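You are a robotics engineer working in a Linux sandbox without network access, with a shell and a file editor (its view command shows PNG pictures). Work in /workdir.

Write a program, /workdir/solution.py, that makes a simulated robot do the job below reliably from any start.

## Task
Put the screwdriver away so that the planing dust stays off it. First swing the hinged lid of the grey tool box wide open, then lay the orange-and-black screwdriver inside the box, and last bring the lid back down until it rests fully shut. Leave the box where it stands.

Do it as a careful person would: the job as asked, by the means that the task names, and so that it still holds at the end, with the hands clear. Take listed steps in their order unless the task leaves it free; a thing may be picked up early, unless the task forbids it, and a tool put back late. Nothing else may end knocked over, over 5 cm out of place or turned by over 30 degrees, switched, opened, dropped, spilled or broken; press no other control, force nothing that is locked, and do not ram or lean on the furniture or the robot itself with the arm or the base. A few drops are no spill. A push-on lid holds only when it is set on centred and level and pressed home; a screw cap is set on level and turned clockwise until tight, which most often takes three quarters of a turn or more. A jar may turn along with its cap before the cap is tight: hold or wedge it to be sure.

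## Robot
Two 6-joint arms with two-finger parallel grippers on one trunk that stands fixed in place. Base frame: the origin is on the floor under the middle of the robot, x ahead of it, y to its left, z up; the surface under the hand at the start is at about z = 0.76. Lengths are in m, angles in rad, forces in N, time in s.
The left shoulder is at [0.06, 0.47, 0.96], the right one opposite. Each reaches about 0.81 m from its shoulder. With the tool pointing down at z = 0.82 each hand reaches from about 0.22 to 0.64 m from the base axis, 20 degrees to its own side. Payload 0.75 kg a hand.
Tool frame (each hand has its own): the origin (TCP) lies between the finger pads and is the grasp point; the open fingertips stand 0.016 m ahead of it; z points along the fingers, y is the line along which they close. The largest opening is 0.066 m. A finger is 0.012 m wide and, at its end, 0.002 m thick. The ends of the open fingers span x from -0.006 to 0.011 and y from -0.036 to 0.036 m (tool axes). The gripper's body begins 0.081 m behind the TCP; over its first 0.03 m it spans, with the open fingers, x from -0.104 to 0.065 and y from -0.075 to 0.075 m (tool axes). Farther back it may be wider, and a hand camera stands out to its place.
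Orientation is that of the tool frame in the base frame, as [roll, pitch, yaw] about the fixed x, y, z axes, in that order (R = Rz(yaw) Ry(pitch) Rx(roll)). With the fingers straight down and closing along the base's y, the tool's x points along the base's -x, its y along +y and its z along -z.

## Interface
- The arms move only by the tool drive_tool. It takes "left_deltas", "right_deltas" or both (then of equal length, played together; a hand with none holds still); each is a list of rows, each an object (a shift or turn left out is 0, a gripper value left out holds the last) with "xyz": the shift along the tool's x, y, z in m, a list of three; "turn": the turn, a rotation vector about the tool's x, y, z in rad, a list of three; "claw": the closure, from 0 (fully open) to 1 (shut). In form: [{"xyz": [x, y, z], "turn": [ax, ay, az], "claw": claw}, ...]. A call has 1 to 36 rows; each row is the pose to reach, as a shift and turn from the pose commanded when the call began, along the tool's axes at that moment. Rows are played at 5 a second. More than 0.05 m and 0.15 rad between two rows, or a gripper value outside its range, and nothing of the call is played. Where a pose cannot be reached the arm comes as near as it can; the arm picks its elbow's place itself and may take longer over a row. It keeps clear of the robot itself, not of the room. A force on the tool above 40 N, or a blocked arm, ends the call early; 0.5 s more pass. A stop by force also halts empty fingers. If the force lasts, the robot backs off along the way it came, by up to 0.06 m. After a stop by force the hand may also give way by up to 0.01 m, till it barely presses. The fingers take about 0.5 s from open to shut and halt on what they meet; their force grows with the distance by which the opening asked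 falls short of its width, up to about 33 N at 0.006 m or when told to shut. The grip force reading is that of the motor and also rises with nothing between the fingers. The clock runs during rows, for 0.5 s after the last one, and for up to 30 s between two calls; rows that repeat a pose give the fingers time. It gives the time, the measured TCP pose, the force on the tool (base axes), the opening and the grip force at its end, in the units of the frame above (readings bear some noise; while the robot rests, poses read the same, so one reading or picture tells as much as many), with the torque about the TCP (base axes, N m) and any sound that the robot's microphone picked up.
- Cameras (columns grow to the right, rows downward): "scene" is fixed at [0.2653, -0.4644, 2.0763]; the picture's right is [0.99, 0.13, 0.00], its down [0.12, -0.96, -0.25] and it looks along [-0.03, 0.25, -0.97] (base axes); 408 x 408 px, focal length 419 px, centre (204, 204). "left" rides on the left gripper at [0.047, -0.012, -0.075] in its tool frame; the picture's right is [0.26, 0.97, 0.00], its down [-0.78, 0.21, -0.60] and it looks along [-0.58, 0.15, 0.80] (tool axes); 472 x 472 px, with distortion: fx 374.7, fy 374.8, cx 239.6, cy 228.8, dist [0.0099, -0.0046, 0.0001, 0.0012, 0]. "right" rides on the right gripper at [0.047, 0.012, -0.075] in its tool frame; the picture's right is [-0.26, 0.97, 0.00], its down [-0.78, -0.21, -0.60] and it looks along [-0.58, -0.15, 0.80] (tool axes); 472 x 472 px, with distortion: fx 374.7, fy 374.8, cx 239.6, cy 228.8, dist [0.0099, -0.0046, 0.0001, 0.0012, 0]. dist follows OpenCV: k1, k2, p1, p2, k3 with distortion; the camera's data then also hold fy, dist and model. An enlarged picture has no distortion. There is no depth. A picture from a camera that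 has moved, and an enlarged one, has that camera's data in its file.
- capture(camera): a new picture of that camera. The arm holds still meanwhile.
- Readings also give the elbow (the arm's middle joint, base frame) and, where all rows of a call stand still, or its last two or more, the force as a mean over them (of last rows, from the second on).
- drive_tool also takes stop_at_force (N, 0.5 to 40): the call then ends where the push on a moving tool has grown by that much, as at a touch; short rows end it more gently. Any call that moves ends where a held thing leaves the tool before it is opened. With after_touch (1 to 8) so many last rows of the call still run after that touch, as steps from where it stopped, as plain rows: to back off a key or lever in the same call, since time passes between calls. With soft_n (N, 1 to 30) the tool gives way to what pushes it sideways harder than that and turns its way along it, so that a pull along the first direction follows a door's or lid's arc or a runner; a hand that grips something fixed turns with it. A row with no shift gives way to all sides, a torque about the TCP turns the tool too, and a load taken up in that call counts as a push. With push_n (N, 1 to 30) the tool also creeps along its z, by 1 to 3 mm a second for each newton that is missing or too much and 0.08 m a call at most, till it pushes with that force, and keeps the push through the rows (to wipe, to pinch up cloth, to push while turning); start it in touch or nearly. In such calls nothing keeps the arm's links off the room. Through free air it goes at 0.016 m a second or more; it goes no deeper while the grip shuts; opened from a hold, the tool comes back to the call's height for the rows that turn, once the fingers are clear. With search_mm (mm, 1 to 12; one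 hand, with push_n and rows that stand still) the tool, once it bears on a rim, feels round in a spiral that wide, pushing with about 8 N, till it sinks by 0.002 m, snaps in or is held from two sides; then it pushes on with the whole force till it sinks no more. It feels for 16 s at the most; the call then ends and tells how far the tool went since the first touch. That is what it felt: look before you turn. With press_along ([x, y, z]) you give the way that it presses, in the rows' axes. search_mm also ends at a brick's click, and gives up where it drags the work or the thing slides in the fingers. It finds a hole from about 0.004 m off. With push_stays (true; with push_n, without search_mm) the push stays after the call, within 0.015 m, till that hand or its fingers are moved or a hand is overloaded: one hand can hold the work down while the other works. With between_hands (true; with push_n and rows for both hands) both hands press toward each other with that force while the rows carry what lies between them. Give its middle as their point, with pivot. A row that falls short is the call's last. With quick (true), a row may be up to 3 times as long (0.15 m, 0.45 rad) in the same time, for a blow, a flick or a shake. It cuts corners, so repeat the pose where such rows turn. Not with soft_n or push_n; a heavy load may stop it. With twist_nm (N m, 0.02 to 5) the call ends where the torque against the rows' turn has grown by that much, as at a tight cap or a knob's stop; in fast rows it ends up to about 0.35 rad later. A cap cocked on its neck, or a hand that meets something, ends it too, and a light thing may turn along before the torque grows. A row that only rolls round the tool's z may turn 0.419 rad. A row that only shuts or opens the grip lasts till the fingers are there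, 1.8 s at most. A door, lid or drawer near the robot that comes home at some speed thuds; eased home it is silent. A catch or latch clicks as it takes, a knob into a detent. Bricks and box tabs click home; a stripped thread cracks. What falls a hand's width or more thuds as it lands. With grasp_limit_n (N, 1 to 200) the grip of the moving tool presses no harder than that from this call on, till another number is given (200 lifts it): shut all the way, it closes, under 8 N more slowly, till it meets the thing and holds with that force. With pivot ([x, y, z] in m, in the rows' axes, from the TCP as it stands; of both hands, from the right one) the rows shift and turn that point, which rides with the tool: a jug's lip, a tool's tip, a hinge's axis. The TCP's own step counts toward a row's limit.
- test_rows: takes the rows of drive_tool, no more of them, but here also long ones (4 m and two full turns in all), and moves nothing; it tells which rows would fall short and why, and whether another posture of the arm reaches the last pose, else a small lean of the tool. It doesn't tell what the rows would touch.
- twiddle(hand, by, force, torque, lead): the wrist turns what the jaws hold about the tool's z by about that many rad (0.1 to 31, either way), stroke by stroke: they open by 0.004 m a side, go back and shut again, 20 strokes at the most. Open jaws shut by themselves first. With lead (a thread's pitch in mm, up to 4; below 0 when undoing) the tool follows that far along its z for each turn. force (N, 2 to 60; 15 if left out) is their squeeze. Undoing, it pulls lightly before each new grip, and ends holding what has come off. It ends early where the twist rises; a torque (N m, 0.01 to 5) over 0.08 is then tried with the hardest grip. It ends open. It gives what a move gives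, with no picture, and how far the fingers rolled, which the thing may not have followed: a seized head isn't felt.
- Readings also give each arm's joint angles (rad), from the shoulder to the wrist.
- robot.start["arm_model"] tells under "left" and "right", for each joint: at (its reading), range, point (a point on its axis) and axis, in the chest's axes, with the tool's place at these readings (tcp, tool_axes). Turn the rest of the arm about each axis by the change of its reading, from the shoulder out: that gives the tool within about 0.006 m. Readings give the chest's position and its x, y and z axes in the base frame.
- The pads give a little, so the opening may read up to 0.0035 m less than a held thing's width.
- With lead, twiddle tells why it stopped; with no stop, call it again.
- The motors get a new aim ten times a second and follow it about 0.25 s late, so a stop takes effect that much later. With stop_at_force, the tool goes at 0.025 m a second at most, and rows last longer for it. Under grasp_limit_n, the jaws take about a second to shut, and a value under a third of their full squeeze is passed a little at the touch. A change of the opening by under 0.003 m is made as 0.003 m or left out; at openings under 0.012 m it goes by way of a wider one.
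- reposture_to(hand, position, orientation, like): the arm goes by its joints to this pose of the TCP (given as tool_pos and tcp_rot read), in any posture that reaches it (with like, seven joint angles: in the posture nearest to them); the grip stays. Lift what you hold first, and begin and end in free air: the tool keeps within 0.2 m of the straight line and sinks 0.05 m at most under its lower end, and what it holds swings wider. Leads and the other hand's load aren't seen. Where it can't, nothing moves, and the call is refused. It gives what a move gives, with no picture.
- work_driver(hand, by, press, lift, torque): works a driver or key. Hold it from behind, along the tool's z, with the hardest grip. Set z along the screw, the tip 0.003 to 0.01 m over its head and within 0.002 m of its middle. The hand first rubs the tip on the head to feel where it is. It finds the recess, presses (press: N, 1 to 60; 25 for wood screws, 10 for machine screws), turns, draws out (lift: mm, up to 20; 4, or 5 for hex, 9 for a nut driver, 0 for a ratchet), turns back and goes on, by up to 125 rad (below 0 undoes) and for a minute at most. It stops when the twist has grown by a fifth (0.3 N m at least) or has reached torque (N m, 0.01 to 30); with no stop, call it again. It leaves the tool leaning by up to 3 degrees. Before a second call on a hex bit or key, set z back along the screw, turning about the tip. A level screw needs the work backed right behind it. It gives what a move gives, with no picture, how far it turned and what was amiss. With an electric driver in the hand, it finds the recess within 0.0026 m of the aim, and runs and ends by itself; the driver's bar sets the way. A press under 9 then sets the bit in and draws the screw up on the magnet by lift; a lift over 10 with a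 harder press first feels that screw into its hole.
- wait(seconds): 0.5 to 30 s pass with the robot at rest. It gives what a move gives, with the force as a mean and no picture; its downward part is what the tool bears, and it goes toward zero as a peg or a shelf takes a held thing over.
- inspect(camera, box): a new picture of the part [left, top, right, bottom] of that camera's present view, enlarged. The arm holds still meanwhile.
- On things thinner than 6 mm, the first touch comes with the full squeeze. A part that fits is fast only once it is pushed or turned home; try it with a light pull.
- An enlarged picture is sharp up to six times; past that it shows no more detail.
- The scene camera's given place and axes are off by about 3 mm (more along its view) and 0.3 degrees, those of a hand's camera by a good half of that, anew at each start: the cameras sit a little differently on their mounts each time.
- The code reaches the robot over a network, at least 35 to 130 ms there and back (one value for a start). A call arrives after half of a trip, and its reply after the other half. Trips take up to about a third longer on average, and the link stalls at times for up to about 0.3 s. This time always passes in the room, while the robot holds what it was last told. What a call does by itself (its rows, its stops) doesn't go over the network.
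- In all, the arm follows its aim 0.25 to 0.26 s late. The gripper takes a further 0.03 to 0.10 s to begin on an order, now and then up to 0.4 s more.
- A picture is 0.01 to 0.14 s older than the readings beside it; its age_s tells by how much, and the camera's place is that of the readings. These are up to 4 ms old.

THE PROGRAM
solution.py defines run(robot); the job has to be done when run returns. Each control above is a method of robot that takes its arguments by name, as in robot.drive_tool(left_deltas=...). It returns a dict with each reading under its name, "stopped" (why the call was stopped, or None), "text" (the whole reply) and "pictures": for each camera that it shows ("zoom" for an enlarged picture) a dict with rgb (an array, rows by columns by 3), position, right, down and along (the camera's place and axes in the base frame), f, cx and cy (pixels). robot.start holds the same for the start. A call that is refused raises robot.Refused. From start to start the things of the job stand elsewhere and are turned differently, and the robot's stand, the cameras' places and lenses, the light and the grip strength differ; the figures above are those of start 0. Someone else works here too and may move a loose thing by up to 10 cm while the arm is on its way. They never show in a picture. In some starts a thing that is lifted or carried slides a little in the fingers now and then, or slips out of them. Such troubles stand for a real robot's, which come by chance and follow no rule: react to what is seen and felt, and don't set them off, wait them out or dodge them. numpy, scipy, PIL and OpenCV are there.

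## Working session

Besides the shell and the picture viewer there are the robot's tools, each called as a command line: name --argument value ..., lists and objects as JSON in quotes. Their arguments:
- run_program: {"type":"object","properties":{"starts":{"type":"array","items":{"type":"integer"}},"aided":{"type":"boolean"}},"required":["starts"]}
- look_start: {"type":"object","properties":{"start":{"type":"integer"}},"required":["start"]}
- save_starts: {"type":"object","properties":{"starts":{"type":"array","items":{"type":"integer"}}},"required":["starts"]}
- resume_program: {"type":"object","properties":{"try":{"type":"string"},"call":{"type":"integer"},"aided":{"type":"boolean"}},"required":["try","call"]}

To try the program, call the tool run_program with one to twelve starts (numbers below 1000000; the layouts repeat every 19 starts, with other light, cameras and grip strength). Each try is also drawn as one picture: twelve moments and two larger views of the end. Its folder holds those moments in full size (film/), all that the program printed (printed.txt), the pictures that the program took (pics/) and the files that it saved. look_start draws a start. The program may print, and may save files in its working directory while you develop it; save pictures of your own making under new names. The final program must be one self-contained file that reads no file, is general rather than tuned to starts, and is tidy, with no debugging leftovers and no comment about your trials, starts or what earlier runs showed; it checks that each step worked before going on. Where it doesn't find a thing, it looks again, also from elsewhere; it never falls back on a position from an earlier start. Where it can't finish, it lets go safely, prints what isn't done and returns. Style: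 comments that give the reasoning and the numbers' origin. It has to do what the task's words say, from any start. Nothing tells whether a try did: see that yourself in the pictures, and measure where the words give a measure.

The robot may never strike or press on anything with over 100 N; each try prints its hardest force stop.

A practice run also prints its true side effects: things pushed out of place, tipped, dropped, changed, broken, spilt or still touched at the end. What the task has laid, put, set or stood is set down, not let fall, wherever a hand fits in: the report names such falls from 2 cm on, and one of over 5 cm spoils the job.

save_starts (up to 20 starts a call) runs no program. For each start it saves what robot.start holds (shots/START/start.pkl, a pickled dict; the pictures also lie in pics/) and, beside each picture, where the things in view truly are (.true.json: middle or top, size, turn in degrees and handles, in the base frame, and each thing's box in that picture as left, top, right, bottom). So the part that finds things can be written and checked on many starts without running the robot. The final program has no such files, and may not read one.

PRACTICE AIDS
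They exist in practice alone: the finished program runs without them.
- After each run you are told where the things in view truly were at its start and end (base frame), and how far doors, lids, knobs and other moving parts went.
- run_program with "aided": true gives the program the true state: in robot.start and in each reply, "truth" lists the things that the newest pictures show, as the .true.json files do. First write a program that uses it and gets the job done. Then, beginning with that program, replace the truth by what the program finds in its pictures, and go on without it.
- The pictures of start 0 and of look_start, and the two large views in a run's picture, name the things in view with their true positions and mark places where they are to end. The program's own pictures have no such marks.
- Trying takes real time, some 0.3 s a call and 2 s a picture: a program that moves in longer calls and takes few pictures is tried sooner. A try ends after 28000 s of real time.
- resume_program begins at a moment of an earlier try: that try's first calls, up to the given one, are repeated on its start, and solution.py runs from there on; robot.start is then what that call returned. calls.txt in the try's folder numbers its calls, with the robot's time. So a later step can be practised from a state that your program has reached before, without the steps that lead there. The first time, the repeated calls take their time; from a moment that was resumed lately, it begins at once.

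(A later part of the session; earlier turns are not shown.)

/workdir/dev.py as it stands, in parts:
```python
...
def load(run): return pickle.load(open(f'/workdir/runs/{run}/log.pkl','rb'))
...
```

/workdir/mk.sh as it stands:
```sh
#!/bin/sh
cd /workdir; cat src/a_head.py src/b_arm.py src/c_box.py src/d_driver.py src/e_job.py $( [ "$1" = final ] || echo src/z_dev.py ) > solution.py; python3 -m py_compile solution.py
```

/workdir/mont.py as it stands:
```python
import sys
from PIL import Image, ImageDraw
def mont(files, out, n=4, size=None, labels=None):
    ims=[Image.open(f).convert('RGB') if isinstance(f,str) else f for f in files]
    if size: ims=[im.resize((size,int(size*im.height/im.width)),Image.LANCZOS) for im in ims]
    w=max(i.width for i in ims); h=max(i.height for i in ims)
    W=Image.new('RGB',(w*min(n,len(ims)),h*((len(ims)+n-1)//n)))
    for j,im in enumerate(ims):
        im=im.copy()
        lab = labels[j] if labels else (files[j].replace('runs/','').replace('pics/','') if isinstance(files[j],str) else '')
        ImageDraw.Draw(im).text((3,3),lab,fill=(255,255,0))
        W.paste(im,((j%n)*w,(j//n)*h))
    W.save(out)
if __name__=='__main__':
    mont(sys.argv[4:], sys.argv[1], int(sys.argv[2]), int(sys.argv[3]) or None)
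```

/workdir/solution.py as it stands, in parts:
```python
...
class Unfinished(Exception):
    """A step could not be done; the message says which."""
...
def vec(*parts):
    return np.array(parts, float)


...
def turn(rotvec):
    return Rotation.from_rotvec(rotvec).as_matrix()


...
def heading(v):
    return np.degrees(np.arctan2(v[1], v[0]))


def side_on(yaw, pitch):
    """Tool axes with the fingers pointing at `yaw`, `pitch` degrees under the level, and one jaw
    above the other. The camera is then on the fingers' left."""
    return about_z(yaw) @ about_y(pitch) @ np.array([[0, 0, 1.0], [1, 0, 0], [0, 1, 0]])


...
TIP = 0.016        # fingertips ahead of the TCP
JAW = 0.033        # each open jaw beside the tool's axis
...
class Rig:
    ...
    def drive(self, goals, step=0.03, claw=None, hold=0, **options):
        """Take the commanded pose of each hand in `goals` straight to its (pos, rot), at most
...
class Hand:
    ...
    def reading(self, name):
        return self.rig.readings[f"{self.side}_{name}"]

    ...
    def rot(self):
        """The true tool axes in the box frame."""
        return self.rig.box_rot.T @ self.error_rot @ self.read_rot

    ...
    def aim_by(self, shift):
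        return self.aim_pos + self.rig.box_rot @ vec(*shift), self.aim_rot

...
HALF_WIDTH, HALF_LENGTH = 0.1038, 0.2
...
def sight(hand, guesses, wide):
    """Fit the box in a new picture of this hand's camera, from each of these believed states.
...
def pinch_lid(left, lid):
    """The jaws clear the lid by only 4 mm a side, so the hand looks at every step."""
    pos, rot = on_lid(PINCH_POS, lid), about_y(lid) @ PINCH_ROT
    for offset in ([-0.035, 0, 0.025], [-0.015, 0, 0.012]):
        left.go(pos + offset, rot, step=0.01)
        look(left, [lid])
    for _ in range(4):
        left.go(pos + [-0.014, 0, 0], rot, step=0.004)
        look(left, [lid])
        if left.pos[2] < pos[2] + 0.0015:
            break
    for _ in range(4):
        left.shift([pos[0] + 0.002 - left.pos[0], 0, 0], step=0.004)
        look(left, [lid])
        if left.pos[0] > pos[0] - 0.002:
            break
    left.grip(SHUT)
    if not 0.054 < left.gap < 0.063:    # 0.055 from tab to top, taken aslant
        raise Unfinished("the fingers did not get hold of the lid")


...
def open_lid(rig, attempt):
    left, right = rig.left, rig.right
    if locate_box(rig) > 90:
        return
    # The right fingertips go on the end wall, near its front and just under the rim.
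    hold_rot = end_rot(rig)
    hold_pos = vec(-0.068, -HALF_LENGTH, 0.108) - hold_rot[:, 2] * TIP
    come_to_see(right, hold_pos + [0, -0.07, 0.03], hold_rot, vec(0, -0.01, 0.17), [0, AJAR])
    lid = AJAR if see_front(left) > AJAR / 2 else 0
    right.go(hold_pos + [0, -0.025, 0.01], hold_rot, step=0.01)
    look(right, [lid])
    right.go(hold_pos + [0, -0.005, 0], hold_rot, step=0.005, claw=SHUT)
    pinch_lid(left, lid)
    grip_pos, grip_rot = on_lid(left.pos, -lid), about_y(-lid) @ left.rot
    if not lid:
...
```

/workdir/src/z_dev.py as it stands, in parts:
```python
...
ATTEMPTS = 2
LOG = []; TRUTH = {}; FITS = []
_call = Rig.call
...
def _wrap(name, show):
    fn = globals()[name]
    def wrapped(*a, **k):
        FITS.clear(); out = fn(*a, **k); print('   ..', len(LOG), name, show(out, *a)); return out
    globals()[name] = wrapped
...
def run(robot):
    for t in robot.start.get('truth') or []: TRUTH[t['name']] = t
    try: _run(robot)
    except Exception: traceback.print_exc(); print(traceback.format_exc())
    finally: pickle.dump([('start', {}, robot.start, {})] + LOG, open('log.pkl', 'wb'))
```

```bash
cd /workdir && head -70 runs/031_start2/printed.txt | cut -c1-230; python3 mont.py view/a.png 4 400 $(ls runs/031_start2/pics/*left.png | sed -n '6,13p')
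```

```text
   .. 1 locate_box score 49 share 0.74 [11.6 -5.5 -0.1] [-0.  -0.  -4.4] lid 0.0 (-0.0)
2 swing_to r [ -67 -295  302] lag [-59 106 136] F [13  1 -3] g66.0 | box [0.364, 0.057] -86 t0 lid -0.0
3 come_to_see r [ -69 -288  150] lag [ 0  2 -2] F [ 3 -2  5] g66.0 | box [0.364, 0.057] -86 t0 lid -0.0
   .. 4 sight score 66 share 0.72 [-40.1   5.  -12.8] [-3.6 -0.5  7.1] lid 0.3 (-0.0)
5 swing_to l [-187    2  303] lag [129 428 130] F [-1  2  4] g66.0 | box [0.364, 0.057] -86 t0 lid -0.0
6 come_to_see l [-181    0  199] lag [ 3 -2  2] F [-2 -2  6] g66.0 | box [0.364, 0.057] -86 t0 lid -0.0
   .. 7 sight score 72 share 0.77 [-16.8  -8.6   8.2] [ 2.6 -2.3 -1.1] lid 0.0 (-0.0)
8 open_lid r [ -70 -241  120] lag [3 2 1] F [-6 -3  7] g66.0 | box [0.364, 0.057] -86 t0 lid -0.0
   .. 9 sight score 44 share 0.69 [-0.8  2.7  0.3] [-0.1 -0.1  0.9] lid -0.0 (-0.0)
10 open_lid r [ -68 -221  110] lag [3 3 1] F [-6 -5  6] g0.0 | box [0.364, 0.057] -86 t0 lid -0.0
11 pinch_lid l [-143    0  177] lag [ 3 -2  9] F [-2 -8  0] g66.0 | box [0.364, 0.057] -86 t0 lid -0.0
   .. 12 sight score 102 share 0.74 [ 6.3  0.2 -3.6] [-0.5  0.3 -1.4] lid 0.0 (-0.0)
13 pinch_lid l [-122    1  173] lag [ 2 -4  5] F [-2 13  4] g66.0 | box [0.364, 0.057] -86 t0 lid -0.0
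   .. 14 sight score 91 share 0.72 [ 1.5 -0.6 -0.8] [-0.  -0.2 -0.3] lid 0.0 (-0.0)
15 pinch_lid l [-120    0  157] lag [ 0 -4  5] F [ 0 13  4] g66.0 | box [0.364, 0.057] -86 t0 lid -0.0
   .. 16 sight score 108 share 0.77 [-0.6  0.7  0.1] [-0.1  0.1  0. ] lid -0.0 (-0.0)
17 pinch_lid l [-109    0  157] lag [ 3 -3  5] F [-1  6  2] g66.0 | box [0.364, 0.057] -86 t0 lid -0.0
   .. 18 sight score 93 share 0.73 [-0.2  0.2  0. ] [ 0.  -0.4 -0.1] lid -0.0 (-0.0)
19 pinch_lid l [-109    0  156] lag [ 4 -3  6] F [-3 11  3] g58.3 | box [0.365, 0.057] -86 t0 lid 0.0
20 pull_catch l [-103    9  156] lag [ -2 -13  22] F [-2  8 -7] g57.9 r [ -59 -210  108] lag [-7 12  0] F [ -8 -25  12] g0.0 | box [0.372, 0.068] -86 t0 lid 0.0
21 pull_catch l [-102   11  157] lag [ -2 -14  29] F [ -1  12 -11] g57.6 r [ -58 -208  107] lag [-8 12 -1] F [ -6 -25  14] g0.0 | box [0.373, 0.07] -86 t0 lid 0.0
22 pull_catch l [-103   12  157] lag [ -2 -15  37] F [ -1   9 -18] g57.6 r [ -58 -205  104] lag [-8 11 -2] F [ -7 -21  15] g0.0 | box [0.373, 0.073] -86 t0 lid 0.1
23 pull_catch l [-105    2  181] lag [ 0 -5 21] F [0 0 0] g0.0 r [ -63 -197  100] lag [-2  5  1] F [0 1 1] g0.0 | box [0.375, 0.078] -88 t0 lid -0.0
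   !! 23 stopped in row 3 (left hand): the held thing left the tool; the commanded pose is now the measured one
Trying to open the lid: the lid slipped out of the fingers.
24 withdraw r [ -64 -255   95] lag [ 0 -2  5] F [  7   3 -11] g0.0 | box [0.375, 0.078] -88 t0 lid -0.0
25 withdraw r [ -66 -257  277] lag [2 0 7] F [ 2 -2 -9] g0.0 | box [0.375, 0.078] -88 t0 lid -0.0
26 swing_to r [-307 -726  378] lag [207 487 -93] F [ 2 -2 -7] g0.0 | box [0.375, 0.078] -88 t0 lid -0.0
27 withdraw l [-159    1  185] lag [-3  0 -5] F [ 2 14  3] g0.0 | box [0.375, 0.078] -88 t0 lid -0.0
28 withdraw l [-162    1  263] lag [ 1  0 13] F [ 1 -1 -7] g0.0 | box [0.375, 0.078] -88 t0 lid -0.0
29 swing_to l [-169  649  395] lag [  58 -646 -119] F [ 2  1 -8] g0.0 | box [0.375, 0.078] -88 t0 lid -0.0
   .. 30 locate_box score 48 share 0.74 [ -0.6 -25.5   0.1] [-0.  -0.  -2.4] lid 0.0 (-0.0)
31 swing_to r [ -69 -297  309] lag [-167 -470   91] F [ 2 -2  4] g0.0 | box [0.375, 0.078] -88 t0 lid -0.0
32 come_to_see r [ -68 -286  140] lag [1 2 1] F [ 0 -1  6] g65.6 | box [0.375, 0.078] -88 t0 lid -0.0
   .. 33 sight score 62 share 0.68 [-39.    4.5 -13.3] [-3.3 -0.9  7.3] lid 0.1 (-0.0)
34 swing_to l [-187    3  301] lag [-37 623  98] F [ 3 14 -1] g0.0 | box [0.375, 0.078] -88 t0 lid -0.0
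35 come_to_see l [-180   -3  200] lag [1 0 2] F [-2 -2  5] g65.8 | box [0.375, 0.078] -88 t0 lid -0.0
   .. 36 sight score 68 share 0.73 [-18.3  -9.7   9.7] [ 3.  -2.1 -0.8] lid 0.0 (-0.0)
37 open_lid r [ -70 -241  121] lag [3 2 1] F [-8 -4  7] g65.6 | box [0.375, 0.078] -88 t0 lid -0.0
   .. 38 sight score 52 share 0.79 [-2.5  2.6  0.4] [-0.4  0.   0.6] lid -0.0 (-0.0)
39 open_lid r [ -67 -221  110] lag [2 2 2] F [-7 -5  7] g0.0 | box [0.375, 0.078] -88 t0 lid -0.0
40 pinch_lid l [-143    1  178] lag [ 1 -2  8] F [-1 -8 -1] g65.8 | box [0.375, 0.078] -88 t0 lid -0.0
   .. 41 sight score 98 share 0.73 [ 4.7  2.8 -3.4] [-0.6  0.7 -1.1] lid 0.0 (-0.0)
42 pinch_lid l [-123    2  174] lag [ 2 -4  3] F [-2 11  4] g65.8 | box [0.375, 0.078] -88 t0 lid -0.0
   .. 43 sight score 86 share 0.70 [ 3.9 -2.1 -2.1] [-0.1 -0.5 -1. ] lid 0.0 (-0.0)
44 pinch_lid l [-120   -1  157] lag [-1 -4  3] F [ 0 14  5] g65.8 | box [0.375, 0.078] -88 t0 lid -0.0
   .. 45 sight score 104 share 0.75 [ 0.2 -0.1 -0.5] [-0.3 -0.2 -0.2] lid -0.0 (-0.0)
46 pinch_lid l [-109    0  156] lag [ 3 -4  4] F [-3  8  5] g65.8 | box [0.375, 0.078] -88 t0 lid -0.0
   .. 47 sight score 95 share 0.73 [ 0.1  0.  -0. ] [ 0.1 -0.3 -0.1] lid -0.0 (-0.0)
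48 pinch_lid l [-109   -1  156] lag [ 3 -3  4] F [-5 12  4] g58.3 | box [0.376, 0.078] -88 t0 lid -0.0
49 pull_catch l [-102   11  156] lag [ -4 -15  19] F [-2 14 -5] g58.1 r [ -56 -207  107] lag [-9 14  2] F [ -7 -28  12] g0.0 | box [0.385, 0.093] -88 t0 lid -0.0
50 pull_catch l [-102   11  157] lag [ -4 -16  27] F [ -1  13 -13] g57.4 r [ -56 -204  106] lag [-10  13   0] F [ -6 -25  14] g0.0 | box [0.386, 0.096] -88 t0 lid 0.0
51 pull_catch l [-106   -1  176] lag [ 0 -4 16] F [0 3 0] g0.0 r [ -63 -194  101] lag [-2  5  1] F [ 0 -2  0] g0.0 | box [0.387, 0.102] -89 t0 lid -0.0
   !! 51 stopped in row 3 (left hand): the held thing left the tool; the commanded pose is now the measured one
Trying to open the lid: the lid slipped out of the fingers.
52 withdraw r [ -66 -251   93] lag [ 2 -3  8] F [  8   4 -13] g0.0 | box [0.387, 0.102] -89 t0 lid -0.0
53 withdraw r [ -67 -255  280] lag [2 1 8] F [ 0 -1 -8] g0.0 | box [0.387, 0.102] -89 t0 lid -0.0
54 swing_to r [-294 -756  378] lag [208 511 -89] F [ 2 -2 -8] g0.0 | box [0.387, 0.102] -89 t0 lid -0.0
55 withdraw l [-161    0  178] lag [-1 -1 -2] F [ 3 10  2] g0.0 | box [0.387, 0.102] -89 t0 lid -0.0
56 withdraw l [-163   -1  268] lag [ 0  0 10] F [ 0  0 -8] g0.0 | box [0.387, 0.102] -89 t0 lid -0.0
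57 swing_to l [-205  622  395] lag [  68 -620 -117] F [ 3  5 -2] g0.0 | box [0.387, 0.102] -89 t0 lid -0.0
Not done: open the lid; lay the screwdriver in the box; shut the lid.
```

View /workdir/view/a.png

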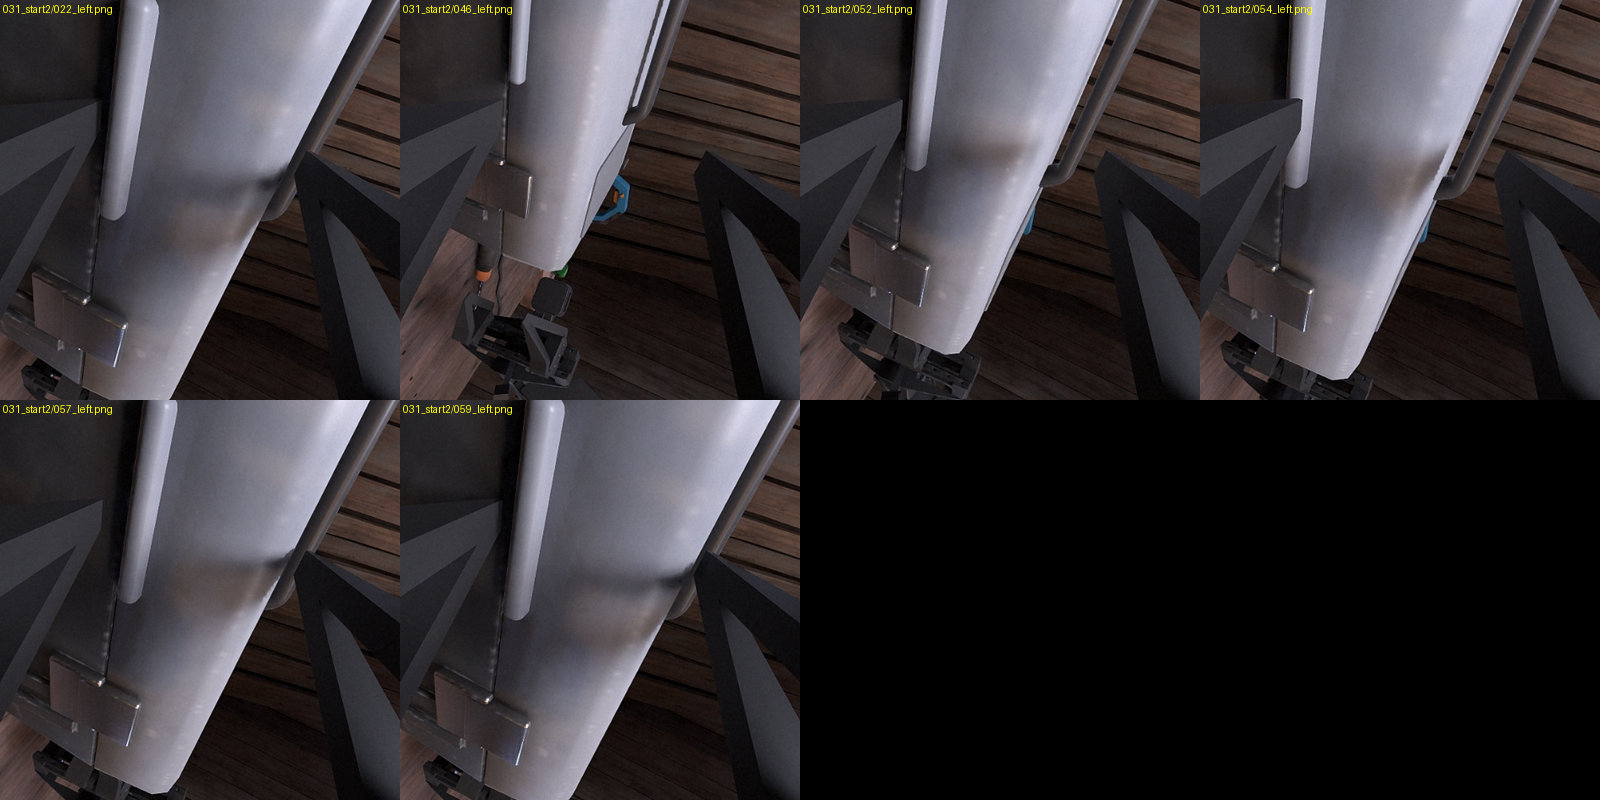

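```bash
cd /workdir && cat > exp20.py <<'E'

def rel(rig, tag, lid=0):
    left = rig.left
    st = _sight(left, [np.r_[G[0] - left.pos, 0, 0, 0, 0]], False)
    if st is None: print('  no fit'); return
    p, R = left.pos + st[:3], turn(st[3:6]) @ left.rot
    g = left.gap / 2
    lo, hi = p + R @ vec(0, -g, TIP), p + R @ vec(0, g, TIP)
    z = R[:, 2]; zr = left.rot[:, 2]
    print('   REL', tag, 'lower', (lo * 1000).round(1), 'upper', (hi * 1000).round(1), 'pitch %.1f yaw %.1f' % (-np.degrees(np.arcsin(z[2])), heading(z)), '(read %.1f %.1f)' % (-np.degrees(np.arcsin(zr[2])), heading(zr)), 'grip', left.reading('gripper_force'), 'T', left.reading('wrist_torque'), 'Bpitch %.1f yaw %.1f' % (-np.degrees(np.arcsin(rig.right.rot[2, 2])), heading(rig.right.rot[:, 2])))
G = [None]
def pull_catch(rig, grip_pos, harder):
    left, right = rig.left, rig.right; G[0] = grip_pos
    def both(a, b): return rig.drive({left: left.aim_by(a), right: right.aim_by(b)}, step=0.003)
    rel(rig, 'pinched')
    dx = -0.6 if harder else 0
    both([0, 0, 0.008], [dx * 0.011, 0.011, -0.001]); rel(rig, 'half')
    both([0, 0, 0.008], [dx * 0.011, 0.011, -0.002]); rel(rig, 'full')
    for pull in range(14):
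        ok = both([0, 0, 0.004], [dx * 0.0007, 0.0007, -0.0015 if pull < 4 else -0.0005])
        if left.gap < 0.05 or not ok: break
        if TRUTH['tool box lid']['now'] > 1: print('POP'); raise SystemExit
        rel(rig, 'pull %d' % pull)
    raise Unfinished('x')
_sight = sight.__closure__[0].cell_contents if callable(sight.__closure__[0].cell_contents) else None
E
python3 - <<'E'
s=open('/workdir/src/z_dev.py').read()
s=s.replace("    fn = globals()[name]\n","    fn = RAW[name] = globals()[name]\n").replace("LOG = []; ","RAW = {}; LOG = []; ").replace("    except Exception:","    except SystemExit: pass\n    except Exception:")
open('/workdir/src/z_dev.py','w').write(s)
s=open('/workdir/exp20.py').read()
s=s[:s.index('_sight = sight')]+"_sight = RAW['sight']\n"
open('/workdir/exp20.py','w').write(s)
E
./mk.sh; cat exp20.py >> solution.py
```

```text
(no output)
```

run_program --starts '[2]' --aided true

```text
start 2: the program ran to its end; ended at 106 s after 86 calls; force stops 0; side effects: none; picture: runs/032_start2/film.png
truly, at the start (base frame, m): tool box lid middle [0.363, 0.057, 0.927], turned to -0.0 degrees (shut 0.0, open 105.0); cross screwdriver middle [0.422, -0.384, 0.775], turned -98.0 degrees; tool box middle [0.364, 0.057, 0.821], turned -86.0 degrees
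truly, at the end (base frame, m): tool box lid middle [0.388, 0.094, 0.927], turned to -0.0 degrees (shut 0.0, open 105.0); cross screwdriver middle [0.422, -0.384, 0.775], turned -98.0 degrees; tool box middle [0.389, 0.094, 0.822], turned -93.0 degrees
truly, parts that move: tool box lid turns from 0 (shut) to 105 (open) degrees: -0 at the start, -0 to 0.1 on the way, -0 at the end
1  -2] F [  0 -20  14] g0.0 | box [0.385, 0.088] -91 t0 lid 0.1
   REL pull 2 lower [-106.4    0.6  123.8] upper [-86.2   0.4 178.3] pitch 20.2 yaw 5.4 (read 20.1 2.8) grip 29.8 T [-0.37, -0.63, 0.08] Bpitch 7.6 yaw 86.8
72 pull_catch l [-102   15  157] lag [ -2 -15  33] F [ -1   8 -19] g58.1 r [ -71 -204  104] lag [-11  10   0] F [  0 -17  12] g0.0 | box [0.386, 0.089] -91 t0 lid 0.1
   REL pull 3 lower [-107.    -0.2  124.1] upper [-86.4  -0.5 178.4] pitch 20.7 yaw 6.1 (read 20.4 3.0) grip 28.9 T [-0.43, -0.46, -0.05] Bpitch 7.8 yaw 87.2
74 pull_catch l [-102   16  157] lag [ -2 -16  37] F [  0   9 -21] g57.9 r [ -72 -203  102] lag [-10  10   1] F [ -1 -16  12] g0.0 | box [0.386, 0.09] -91 t0 lid 0.1
   REL pull 4 lower [-107.6   -0.4  124.1] upper [-86.6  -0.6 178.1] pitch 21.1 yaw 6.5 (read 20.6 3.2) grip 29.1 T [-0.5, -0.59, -0.02] Bpitch 7.8 yaw 87.4
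76 pull_catch l [-103   16  158] lag [ -2 -16  40] F [  0  11 -23] g58.1 r [ -72 -203  102] lag [-10  10   0] F [  0 -17  10] g0.0 | box [0.386, 0.09] -91 t0 lid 0.1
   REL pull 5 lower [-107.8   -0.6  124.1] upper [-86.9  -1.4 178.3] pitch 20.9 yaw 6.9 (read 20.8 3.5) grip 28.6 T [-0.57, -0.28, -0.19] Bpitch 7.8 yaw 87.4
78 pull_catch l [-103   16  160] lag [ -2 -16  42] F [  1  11 -26] g57.9 r [ -73 -202  102] lag [-10  10  -1] F [ -3 -18  12] g0.0 | box [0.386, 0.091] -92 t1 lid 0.1
   REL pull 6 lower [-108.4   -1.2  124.5] upper [-87.2  -2.2 178.3] pitch 21.3 yaw 7.3 (read 21.0 3.7) grip 28.0 T [-0.48, -0.21, -0.27] Bpitch 7.8 yaw 87.5
80 pull_catch l [-105    3  185] lag [ 1 -3 21] F [ 0  4 -1] g0.0 r [ -81 -195   99] lag [-2  4  3] F [ 0 -2  0] g0.0 | box [0.389, 0.094] -93 t0 lid -0.0
   !! 80 stopped in row 2 (left hand): the held thing left the tool; the commanded pose is now the measured one
Trying to open the lid: x.
81 withdraw r [ -82 -253   92] lag [-1 -1  7] F [  7   4 -13] g0.0 | box [0.389, 0.094] -93 t0 lid -0.0
82 withdraw r [ -84 -256  277] lag [ 2  1 10] F [ 0  0 -9] g0.0 | box [0.389, 0.094] -93 t0 lid -0.0
83 swing_to r [-290 -756  378] lag [190 509 -91] F [ 2 -1 -7] g0.0 | box [0.389, 0.094] -93 t0 lid -0.0
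84 withdraw l [-159    4  187] lag [-2 -1 -1] F [ 2 11  1] g0.0 | box [0.389, 0.094] -93 t0 lid -0.0
85 withdraw l [-161    1  269] lag [-1  2 10] F [ 1 -2 -9] g0.0 | box [0.389, 0.094] -93 t0 lid -0.0
86 swing_to l [-209  620  394] lag [  70 -615 -116] F [ 3  5 -4] g0.0 | box [0.389, 0.094] -93 t0 lid -0.0
Not done: open the lid; lay the screwdriver in the box; shut the lid.
```

```bash
cd /workdir && grep -E "pull_catch|REL|POP|!!" runs/032_start2/printed.txt | cut -c1-230 | head -24
```

```text
   REL pinched lower [-104.8   -0.6  123.4] upper [-84.8  -0.4 178.4] pitch 20.0 yaw 0.2 (read 20.0 0.1) grip 29.8 T [-0.25, -0.15, -0.18] Bpitch 8.2 yaw 90.0
21 pull_catch l [-105    4  156] lag [ 1 -7 14] F [-2  7 -3] g58.3 r [ -64 -215  108] lag [-1  7  2] F [ -8 -16   9] g0.0 | box [0.369, 0.061] -86 t0 lid 0.0
   REL half lower [-105.    -0.8  123.2] upper [-85.5  -1.  178.1] pitch 19.6 yaw 2.0 (read 19.8 1.6) grip 29.7 T [-0.21, -0.49, -0.32] Bpitch 8.2 yaw 89.3
23 pull_catch l [-101    9  157] lag [ -3 -13  22] F [-2 12 -5] g58.1 r [ -60 -209  108] lag [-6 11  1] F [ -8 -27  12] g0.0 | box [0.373, 0.068] -86 t0 lid -0.0
   REL full lower [-105.9   -1.6  123.6] upper [-86.2  -1.8 178.3] pitch 19.7 yaw 4.0 (read 19.8 3.3) grip 28.7 T [-0.38, -0.22, -0.18] Bpitch 8.1 yaw 88.2
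25 pull_catch l [-101   10  157] lag [ -3 -13  25] F [-3 11 -9] g57.9 r [ -59 -208  108] lag [-7 11 -1] F [ -7 -25  15] g0.0 | box [0.373, 0.069] -87 t0 lid 0.0
   REL pull 0 lower [-106.1   -1.7  123.9] upper [-86.3  -1.9 178.3] pitch 20.0 yaw 4.2 (read 20.0 3.4) grip 28.9 T [-0.45, -0.52, -0.11] Bpitch 8.0 yaw 88.1
27 pull_catch l [-101   10  157] lag [ -3 -13  29] F [ -2  14 -12] g57.9 r [ -59 -208  106] lag [-7 11 -1] F [ -8 -22  15] g0.0 | box [0.374, 0.069] -87 t0 lid 0.0
   REL pull 1 lower [-106.5   -2.   123.8] upper [-86.5  -2.5 178.1] pitch 20.1 yaw 4.4 (read 20.0 3.5) grip 28.6 T [-0.53, -0.57, -0.12] Bpitch 8.0 yaw 88.2
29 pull_catch l [-101   11  157] lag [ -3 -14  33] F [ -2  14 -15] g57.9 r [ -59 -207  105] lag [-7 11 -1] F [ -7 -22  13] g0.0 | box [0.374, 0.071] -87 t0 lid 0.1
   REL pull 2 lower [-107.2   -2.8  124. ] upper [-87.1  -3.7 178.3] pitch 20.2 yaw 4.9 (read 20.2 3.9) grip 28.9 T [-0.58, -0.45, -0.13] Bpitch 8.0 yaw 88.1
31 pull_catch l [-102   11  157] lag [ -2 -15  37] F [  0  10 -18] g57.6 r [ -59 -205  103] lag [-7 10 -1] F [ -5 -19  14] g0.0 | box [0.375, 0.072] -87 t0 lid 0.1
   REL pull 3 lower [-107.8   -1.1  124.2] upper [-87.6  -2.2 178.1] pitch 20.4 yaw 5.2 (read 20.3 4.1) grip 28.1 T [-0.45, -0.43, -0.06] Bpitch 8.0 yaw 88.1
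33 pull_catch l [-102   12  158] lag [ -2 -15  41] F [  0  10 -21] g57.6 r [ -59 -204  102] lag [-6  9 -1] F [ -6 -20  13] g0.0 | box [0.375, 0.073] -87 t0 lid 0.1
   REL pull 4 lower [-108.8   -2.1  124.3] upper [-88.3  -3.6 178.2] pitch 20.6 yaw 5.6 (read 20.5 4.4) grip 27.8 T [-0.38, -0.41, -0.08] Bpitch 8.0 yaw 88.1
35 pull_catch l [-105    0  179] lag [ 0 -4 23] F [0 0 0] g0.0 r [ -64 -198  100] lag [-1  5  1] F [0 1 0] g0.0 | box [0.376, 0.076] -88 t0 lid -0.0
   !! 35 stopped in row 2 (left hand): the held thing left the tool; the commanded pose is now the measured one
   REL pinched lower [-104.6    1.   123. ] upper [-85.5   0.9 178.2] pitch 19.1 yaw -0.9 (read 19.2 -1.0) grip 30.1 T [0.02, -0.12, 0.22] Bpitch 7.9 yaw 89.5
62 pull_catch l [-105    6  156] lag [ 1 -6 10] F [-3  1  0] g58.3 r [ -66 -216  109] lag [-8  8  2] F [  4 -16   6] g0.0 | box [0.381, 0.08] -89 t0 lid -0.0
   REL half lower [-104.3    1.3  122.8] upper [-85.2   1.1 177.9] pitch 19.1 yaw 0.8 (read 19.2 0.2) grip 29.5 T [-0.18, -0.48, -0.26] Bpitch 7.9 yaw 88.2
64 pull_catch l [-102   12  156] lag [ -2 -12  18] F [-3  8 -5] g58.3 r [ -66 -210  108] lag [-14  13   1] F [  6 -21   8] g0.0 | box [0.384, 0.085] -90 t0 lid -0.0
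   REL full lower [-105.2    0.5  123.3] upper [-85.6   0.3 178.2] pitch 19.5 yaw 3.7 (read 19.5 2.0) grip 29.3 T [-0.23, -0.63, -0.12] Bpitch 7.8 yaw 86.8
66 pull_catch l [-101   13  156] lag [ -3 -13  22] F [-2  6 -8] g58.3 r [ -66 -209  108] lag [-14  13   0] F [  2 -22  11] g0.0 | box [0.385, 0.086] -90 t0 lid 0.0
   REL pull 0 lower [-105.2    1.1  123.5] upper [-85.5   0.9 178.4] pitch 19.7 yaw 4.2 (read 19.6 2.2) grip 29.4 T [-0.36, -0.59, -0.1] Bpitch 7.8 yaw 86.8
```

```bash
cd /workdir
cat > exp21.py <<'E'

PINCH_ROT = side_on(0, 8)
PINCH_POS = vec(-HALF_WIDTH, -0.018, 0.1195) - PINCH_ROT @ vec(0, -JAW, TIP)
ATTEMPTS = 1
E
sed 's/dx = -0.6 if harder else 0/dx = -0.2/' exp20.py > /tmp/e.py; ./mk.sh; sed -i 's/vec(-0.068, -HALF_LENGTH, 0.108)/vec(-0.068, -HALF_LENGTH, 0.114)/' solution.py; cat /tmp/e.py exp21.py >> solution.py
```

```text
(no output)
```

run_program --starts '[2]' --aided true

```text
start 2: the program ran to its end; ended at 42 s after 29 calls; force stops 0; side effects: none; picture: runs/033_start2/film.png
truly, at the start (base frame, m): tool box lid middle [0.363, 0.057, 0.927], turned to -0.0 degrees (shut 0.0, open 105.0); cross screwdriver middle [0.422, -0.384, 0.775], turned -98.0 degrees; tool box middle [0.364, 0.057, 0.821], turned -86.0 degrees
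truly, at the end (base frame, m): tool box lid middle [0.374, 0.057, 0.927], turned to -0.0 degrees (shut 0.0, open 105.0); cross screwdriver middle [0.422, -0.384, 0.775], turned -98.0 degrees; tool box middle [0.375, 0.057, 0.822], turned -86.0 degrees
truly, parts that move: tool box lid turns from 0 (shut) to 105 (open) degrees: -0 at the start, -0 to -0 on the way, -0 at the end
133] F [0 3 4] g66.0 | box [0.364, 0.057] -86 t0 lid -0.0
6 come_to_see l [-188  -18  197] lag [ 3 -1  1] F [-2 -2  6] g66.0 | box [0.364, 0.057] -86 t0 lid -0.0
   .. 7 sight score 49 share 0.78 [-14.1  -9.    6.1] [ 1.9 -1.9 -1.6] lid 0.0 (-0.0)
8 open_lid r [ -70 -241  125] lag [3 2 2] F [-8 -4  7] g66.0 | box [0.364, 0.057] -86 t0 lid -0.0
   .. 9 sight score 48 share 0.74 [-3.   3.   1.4] [0.1 0.2 0.7] lid -0.0 (-0.0)
10 open_lid r [ -68 -222  116] lag [3 3 2] F [-8 -5  7] g0.0 | box [0.364, 0.057] -86 t0 lid -0.0
11 pinch_lid l [-150  -18  179] lag [ 2 -2  4] F [-2 -2  5] g66.0 | box [0.364, 0.057] -86 t0 lid -0.0
   .. 12 sight score 67 share 0.71 [ 2.4 -3.9 -1.8] [ 0.2 -0.1 -0.2] lid -0.0 (-0.0)
13 pinch_lid l [-130  -19  167] lag [ 2 -1  3] F [-2 -2  4] g66.0 | box [0.364, 0.057] -86 t0 lid -0.0
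   .. 14 sight score 88 share 0.74 [-0.1  3.9 -0.3] [-0.3 -0.2 -0.6] lid -0.0 (-0.0)
15 pinch_lid l [-128  -15  153] lag [ 1 -3  4] F [-1 13  5] g66.0 | box [0.364, 0.057] -86 t0 lid -0.0
   .. 16 sight score 108 share 0.74 [-1.   0.6 -0.1] [-0.1  0.3  0.1] lid -0.0 (-0.0)
17 pinch_lid l [-117  -16  152] lag [ 5 -2  6] F [-6  1  4] g66.0 | box [0.364, 0.057] -86 t0 lid -0.0
   .. 18 sight score 87 share 0.63 [-1.3  1.1 -0.7] [-0.3 -0.4  0.4] lid 0.0 (-0.0)
19 pinch_lid l [-116  -17  151] lag [8 0 6] F [-7  3  3] g66.0 | box [0.366, 0.057] -86 t0 lid -0.0
   .. 20 sight score 90 share 0.65 [-2.   0.7  0.2] [ 0.  -0.1 -0.3] lid 0.0 (-0.0)
21 pinch_lid l [-112  -17  151] lag [8 1 6] F [-7 -1  3] g66.0 | box [0.372, 0.057] -86 t0 lid -0.0
   .. 22 sight score 102 share 0.73 [-4.4 -1.1  0.5] [ 0.3  0.4 -0.3] lid -0.0 (-0.0)
23 pinch_lid l [-116  -19  153] lag [6 1 4] F [-7 -3  4] g53.9 | box [0.374, 0.057] -86 t0 lid -0.0
Trying to open the lid: the fingers did not get hold of the lid.
24 withdraw r [ -64 -278  112] lag [ 0 -1  6] F [ 6  3 -1] g0.0 | box [0.374, 0.057] -86 t0 lid -0.0
25 withdraw r [ -65 -277  272] lag [ 0 -1 14] F [ 1 -1 -9] g0.0 | box [0.375, 0.057] -86 t0 lid -0.0
26 swing_to r [-305 -726  377] lag [205 464 -91] F [ 2 -2 -8] g0.0 | box [0.375, 0.057] -86 t0 lid -0.0
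27 withdraw l [-166  -14  153] lag [-3 -3  5] F [ 3 14  4] g65.8 | box [0.375, 0.057] -86 t0 lid -0.0
28 withdraw l [-168  -17  262] lag [-1  0 23] F [ 0 -1 -8] g65.8 | box [0.375, 0.057] -86 t0 lid -0.0
29 swing_to l [-181  648  395] lag [  64 -662 -110] F [ 1  1 -5] g65.8 | box [0.375, 0.057] -86 t0 lid -0.0
Not done: open the lid; lay the screwdriver in the box; shut the lid.
```

```bash
cd /workdir && cut -c1-200 runs/033_start2/printed.txt | sed -n '12,34p'
```

```text
   .. 12 sight score 67 share 0.71 [ 2.4 -3.9 -1.8] [ 0.2 -0.1 -0.2] lid -0.0 (-0.0)
13 pinch_lid l [-130  -19  167] lag [ 2 -1  3] F [-2 -2  4] g66.0 | box [0.364, 0.057] -86 t0 lid -0.0
   .. 14 sight score 88 share 0.74 [-0.1  3.9 -0.3] [-0.3 -0.2 -0.6] lid -0.0 (-0.0)
15 pinch_lid l [-128  -15  153] lag [ 1 -3  4] F [-1 13  5] g66.0 | box [0.364, 0.057] -86 t0 lid -0.0
   .. 16 sight score 108 share 0.74 [-1.   0.6 -0.1] [-0.1  0.3  0.1] lid -0.0 (-0.0)
17 pinch_lid l [-117  -16  152] lag [ 5 -2  6] F [-6  1  4] g66.0 | box [0.364, 0.057] -86 t0 lid -0.0
   .. 18 sight score 87 share 0.63 [-1.3  1.1 -0.7] [-0.3 -0.4  0.4] lid 0.0 (-0.0)
19 pinch_lid l [-116  -17  151] lag [8 0 6] F [-7  3  3] g66.0 | box [0.366, 0.057] -86 t0 lid -0.0
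   .. 20 sight score 90 share 0.65 [-2.   0.7  0.2] [ 0.  -0.1 -0.3] lid 0.0 (-0.0)
21 pinch_lid l [-112  -17  151] lag [8 1 6] F [-7 -1  3] g66.0 | box [0.372, 0.057] -86 t0 lid -0.0
   .. 22 sight score 102 share 0.73 [-4.4 -1.1  0.5] [ 0.3  0.4 -0.3] lid -0.0 (-0.0)
23 pinch_lid l [-116  -19  153] lag [6 1 4] F [-7 -3  4] g53.9 | box [0.374, 0.057] -86 t0 lid -0.0
Trying to open the lid: the fingers did not get hold of the lid.
24 withdraw r [ -64 -278  112] lag [ 0 -1  6] F [ 6  3 -1] g0.0 | box [0.374, 0.057] -86 t0 lid -0.0
25 withdraw r [ -65 -277  272] lag [ 0 -1 14] F [ 1 -1 -9] g0.0 | box [0.375, 0.057] -86 t0 lid -0.0
26 swing_to r [-305 -726  377] lag [205 464 -91] F [ 2 -2 -8] g0.0 | box [0.375, 0.057] -86 t0 lid -0.0
27 withdraw l [-166  -14  153] lag [-3 -3  5] F [ 3 14  4] g65.8 | box [0.375, 0.057] -86 t0 lid -0.0
28 withdraw l [-168  -17  262] lag [-1  0 23] F [ 0 -1 -8] g65.8 | box [0.375, 0.057] -86 t0 lid -0.0
29 swing_to l [-181  648  395] lag [  64 -662 -110] F [ 1  1 -5] g65.8 | box [0.375, 0.057] -86 t0 lid -0.0
Not done: open the lid; lay the screwdriver in the box; shut the lid.
```

```bash
cd /workdir && sed -i 's/vec(-HALF_WIDTH, -0.018, 0.1195)/vec(-0.106, -0.018, 0.1195)/' exp21.py; ./mk.sh; sed -i 's/vec(-0.068, -HALF_LENGTH, 0.108)/vec(-0.068, -HALF_LENGTH, 0.114)/; s/0.054 < left.gap < 0.063/0.051 < left.gap < 0.063/' solution.py; cat /tmp/e.py exp21.py >> solution.py
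```

```text
(no output)
```

run_program --starts '[2]' --aided true

```text
start 2: the program ran to its end; ended at 58 s after 57 calls; force stops 1, the hardest at 40 N; side effects: none; picture: runs/034_start2/film.png
truly, at the start (base frame, m): tool box lid middle [0.363, 0.057, 0.927], turned to -0.0 degrees (shut 0.0, open 105.0); cross screwdriver middle [0.422, -0.384, 0.775], turned -98.0 degrees; tool box middle [0.364, 0.057, 0.821], turned -86.0 degrees
truly, at the end (base frame, m): tool box lid middle [0.371, 0.077, 0.927], turned to -0.0 degrees (shut 0.0, open 105.0); cross screwdriver middle [0.422, -0.384, 0.775], turned -98.0 degrees; tool box middle [0.372, 0.077, 0.821], turned -87.0 degrees
truly, parts that move: tool box lid turns from 0 (shut) to 105 (open) degrees: -0 at the start, -0 to 0.1 on the way, -0 at the end
[0.373, 0.074] -87 t0 lid 0.1
   REL pull 7 lower [-106.3  -23.1  124.3] upper [-97.4 -25.7 178.1] pitch 9.2 yaw 4.3 (read 8.7 3.7) grip 30.0 T [-0.64, -0.4, -0.33] Bpitch 7.9 yaw 87.9
43 pull_catch l [-110   -6  154] lag [ -3 -15  56] F [  0  -2 -32] g54.8 r [ -63 -202  107] lag [-8 11 -1] F [ -5 -19  14] g0.0 | box [0.372, 0.075] -87 t0 lid 0.1
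   REL pull 8 lower [-106.2  -23.   124.4] upper [-97.4 -25.9 178.4] pitch 9.0 yaw 4.4 (read 8.7 3.8) grip 30.2 T [-0.69, -0.34, -0.35] Bpitch 7.8 yaw 87.9
45 pull_catch l [-111   -5  155] lag [ -3 -15  59] F [  0   0 -32] g54.8 r [ -64 -202  105] lag [-8 11  0] F [ -4 -20  14] g0.0 | box [0.372, 0.075] -87 t0 lid 0.1
   REL pull 9 lower [-106.2  -23.5  124. ] upper [-97.7 -26.9 178. ] pitch 8.7 yaw 4.7 (read 8.7 4.0) grip 30.3 T [-0.67, -0.31, -0.24] Bpitch 7.9 yaw 87.9
47 pull_catch l [-110   -5  156] lag [ -4 -15  62] F [  1  -2 -35] g54.8 r [ -64 -201  105] lag [-8 11  0] F [ -4 -20  14] g0.0 | box [0.373, 0.076] -87 t0 lid 0.1
   REL pull 10 lower [-106.1  -23.   124.3] upper [-97.4 -26.5 178.2] pitch 8.8 yaw 5.0 (read 8.7 4.1) grip 29.9 T [-0.67, -0.29, -0.27] Bpitch 7.9 yaw 88.0
49 pull_catch l [-109   -4  156] lag [ -4 -16  66] F [  1  -5 -38] g55.0 r [ -64 -200  105] lag [-8 10 -1] F [ -5 -22  13] g0.0 | box [0.374, 0.077] -88 t1 lid 0.1
   REL pull 11 lower [-105.9  -23.5  123.7] upper [-97.4 -27.3 178. ] pitch 8.5 yaw 5.5 (read 8.6 4.3) grip 29.8 T [-0.63, -0.33, -0.27] Bpitch 7.8 yaw 87.9
51 pull_catch l [-109   -4  156] lag [ -4 -17  70] F [-1  0 -3] g55.0 r [ -64 -200  105] lag [-8 11 -1] F [0 2 0] g0.0 | box [0.373, 0.077] -87 t1 lid 0.1
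   !! 51 stopped in row 2 (left hand): the force on the tool passed its limit at 40 N (the readings are from after the stop); the commanded pose is now the measured one
Trying to open the lid: x.
52 withdraw r [ -66 -259  100] lag [0 0 5] F [  8   4 -11] g0.0 | box [0.373, 0.077] -87 t1 lid 0.0
53 withdraw r [ -69 -260  276] lag [3 2 9] F [ 2 -1 -9] g0.0 | box [0.373, 0.077] -87 t1 lid 0.0
54 swing_to r [-305 -726  377] lag [202 484 -92] F [ 2 -1 -7] g0.0 | box [0.372, 0.077] -87 t1 lid 0.0
55 withdraw l [-166   -8  163] lag [-2  0 -7] F [ 2 14  6] g66.0 | box [0.372, 0.077] -87 t0 lid -0.0
56 withdraw l [-169  -11  261] lag [ 1  2 13] F [ 1  0 -7] g66.0 | box [0.372, 0.077] -87 t0 lid -0.0
57 swing_to l [-174  648  393] lag [  56 -654 -120] F [ 1  2 -4] g66.0 | box [0.372, 0.077] -87 t0 lid -0.0
Not done: open the lid; lay the screwdriver in the box; shut the lid.
```

```bash
cd /workdir && cut -c1-200 runs/034_start2/printed.txt | sed -n '17,34p'
```

```text
17 pinch_lid l [-131  -18  154] lag [ 0 -3  5] F [ 1 15  5] g66.0 | box [0.364, 0.057] -86 t0 lid -0.0
   .. 18 sight score 92 share 0.66 [-0.8  0.5 -0.5] [-0.2 -0.3  0.2] lid 0.0 (-0.0)
19 pinch_lid l [-118  -18  153] lag [ 4 -2  5] F [-3  9  4] g66.0 | box [0.364, 0.057] -86 t0 lid -0.0
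   .. 20 sight score 89 share 0.64 [ 0.1  0.4 -0.3] [ 0.1 -0.2 -0.1] lid 0.0 (-0.0)
21 pinch_lid l [-118  -19  153] lag [ 4 -1  5] F [-4 13  6] g54.1 | box [0.365, 0.057] -86 t0 lid -0.0
   REL pinched lower [-105.6  -19.4  124.5] upper [-98.  -19.3 178. ] pitch 8.1 yaw -0.0 (read 7.8 0.4) grip 29.9 T [0.03, 0.3, -0.18] Bpitch 8.1 yaw 90.0
23 pull_catch l [-115  -15  153] lag [ 0 -5 13] F [-3  3 -1] g53.9 r [ -63 -218  115] lag [-5  9  1] F [ -4 -18   8] g0.0 | box [0.368, 0.061] -86 t0 lid -0.0
   REL half lower [-105.1  -19.4  124.6] upper [-97.6 -19.6 178. ] pitch 7.9 yaw 0.7 (read 7.7 1.3) grip 30.3 T [-0.18, -0.09, -0.3] Bpitch 8.0 yaw 88.5
25 pull_catch l [-112  -10  153] lag [ -2 -10  21] F [-3 -6 -7] g54.1 r [ -61 -210  114] lag [-9 12  0] F [ -5 -24  11] g0.0 | box [0.371, 0.069] -86 t0 lid -0.0
   REL full lower [-105.7  -21.8  124.5] upper [-98.3 -22.6 178.1] pitch 7.8 yaw 2.0 (read 7.6 2.4) grip 29.4 T [-0.17, -0.42, 0.08] Bpitch 7.8 yaw 87.7
27 pull_catch l [-112  -10  153] lag [ -2 -10  25] F [ -3   4 -10] g54.1 r [ -61 -209  114] lag [-10  12  -1] F [ -6 -22  14] g0.0 | box [0.371, 0.07] -86 t0 lid 0.0
   REL pull 0 lower [-105.8  -22.4  124.4] upper [-98.2 -23.6 177.9] pitch 8.0 yaw 2.3 (read 7.7 2.6) grip 30.2 T [-0.26, -0.57, -0.01] Bpitch 7.8 yaw 87.7
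29 pull_catch l [-112  -10  153] lag [ -2 -11  29] F [ -4  -1 -12] g54.1 r [ -61 -209  113] lag [-10  12  -1] F [ -4 -21  14] g0.0 | box [0.371, 0.07] -86 t0 lid 0.0
   REL pull 1 lower [-105.9  -22.7  124.5] upper [-98.3 -24.3 178. ] pitch 8.0 yaw 2.4 (read 7.7 2.6) grip 29.2 T [-0.26, -0.71, 0.1] Bpitch 7.8 yaw 87.7
31 pull_catch l [-112   -9  153] lag [ -2 -12  33] F [ -3  -4 -16] g54.3 r [ -62 -207  111] lag [-9 11 -1] F [ -3 -22  14] g0.0 | box [0.371, 0.072] -86 t0 lid 0.1
   REL pull 2 lower [-106.   -23.1  124.5] upper [-98.1 -24.9 178.2] pitch 8.3 yaw 2.9 (read 8.1 2.9) grip 30.2 T [-0.18, -0.66, 0.16] Bpitch 7.8 yaw 87.6
33 pull_catch l [-112   -8  153] lag [ -2 -12  37] F [ -2  -3 -20] g54.3 r [ -63 -206  109] lag [-8 11  0] F [ -4 -19  13] g0.0 | box [0.371, 0.072] -86 t0 lid 0.1
   REL pull 3 lower [-106.2  -23.1  124.5] upper [-98.1 -25.2 178.1] pitch 8.4 yaw 3.0 (read 8.1 2.9) grip 30.4 T [-0.27, -0.71, 0.04] Bpitch 7.9 yaw 87.7
```

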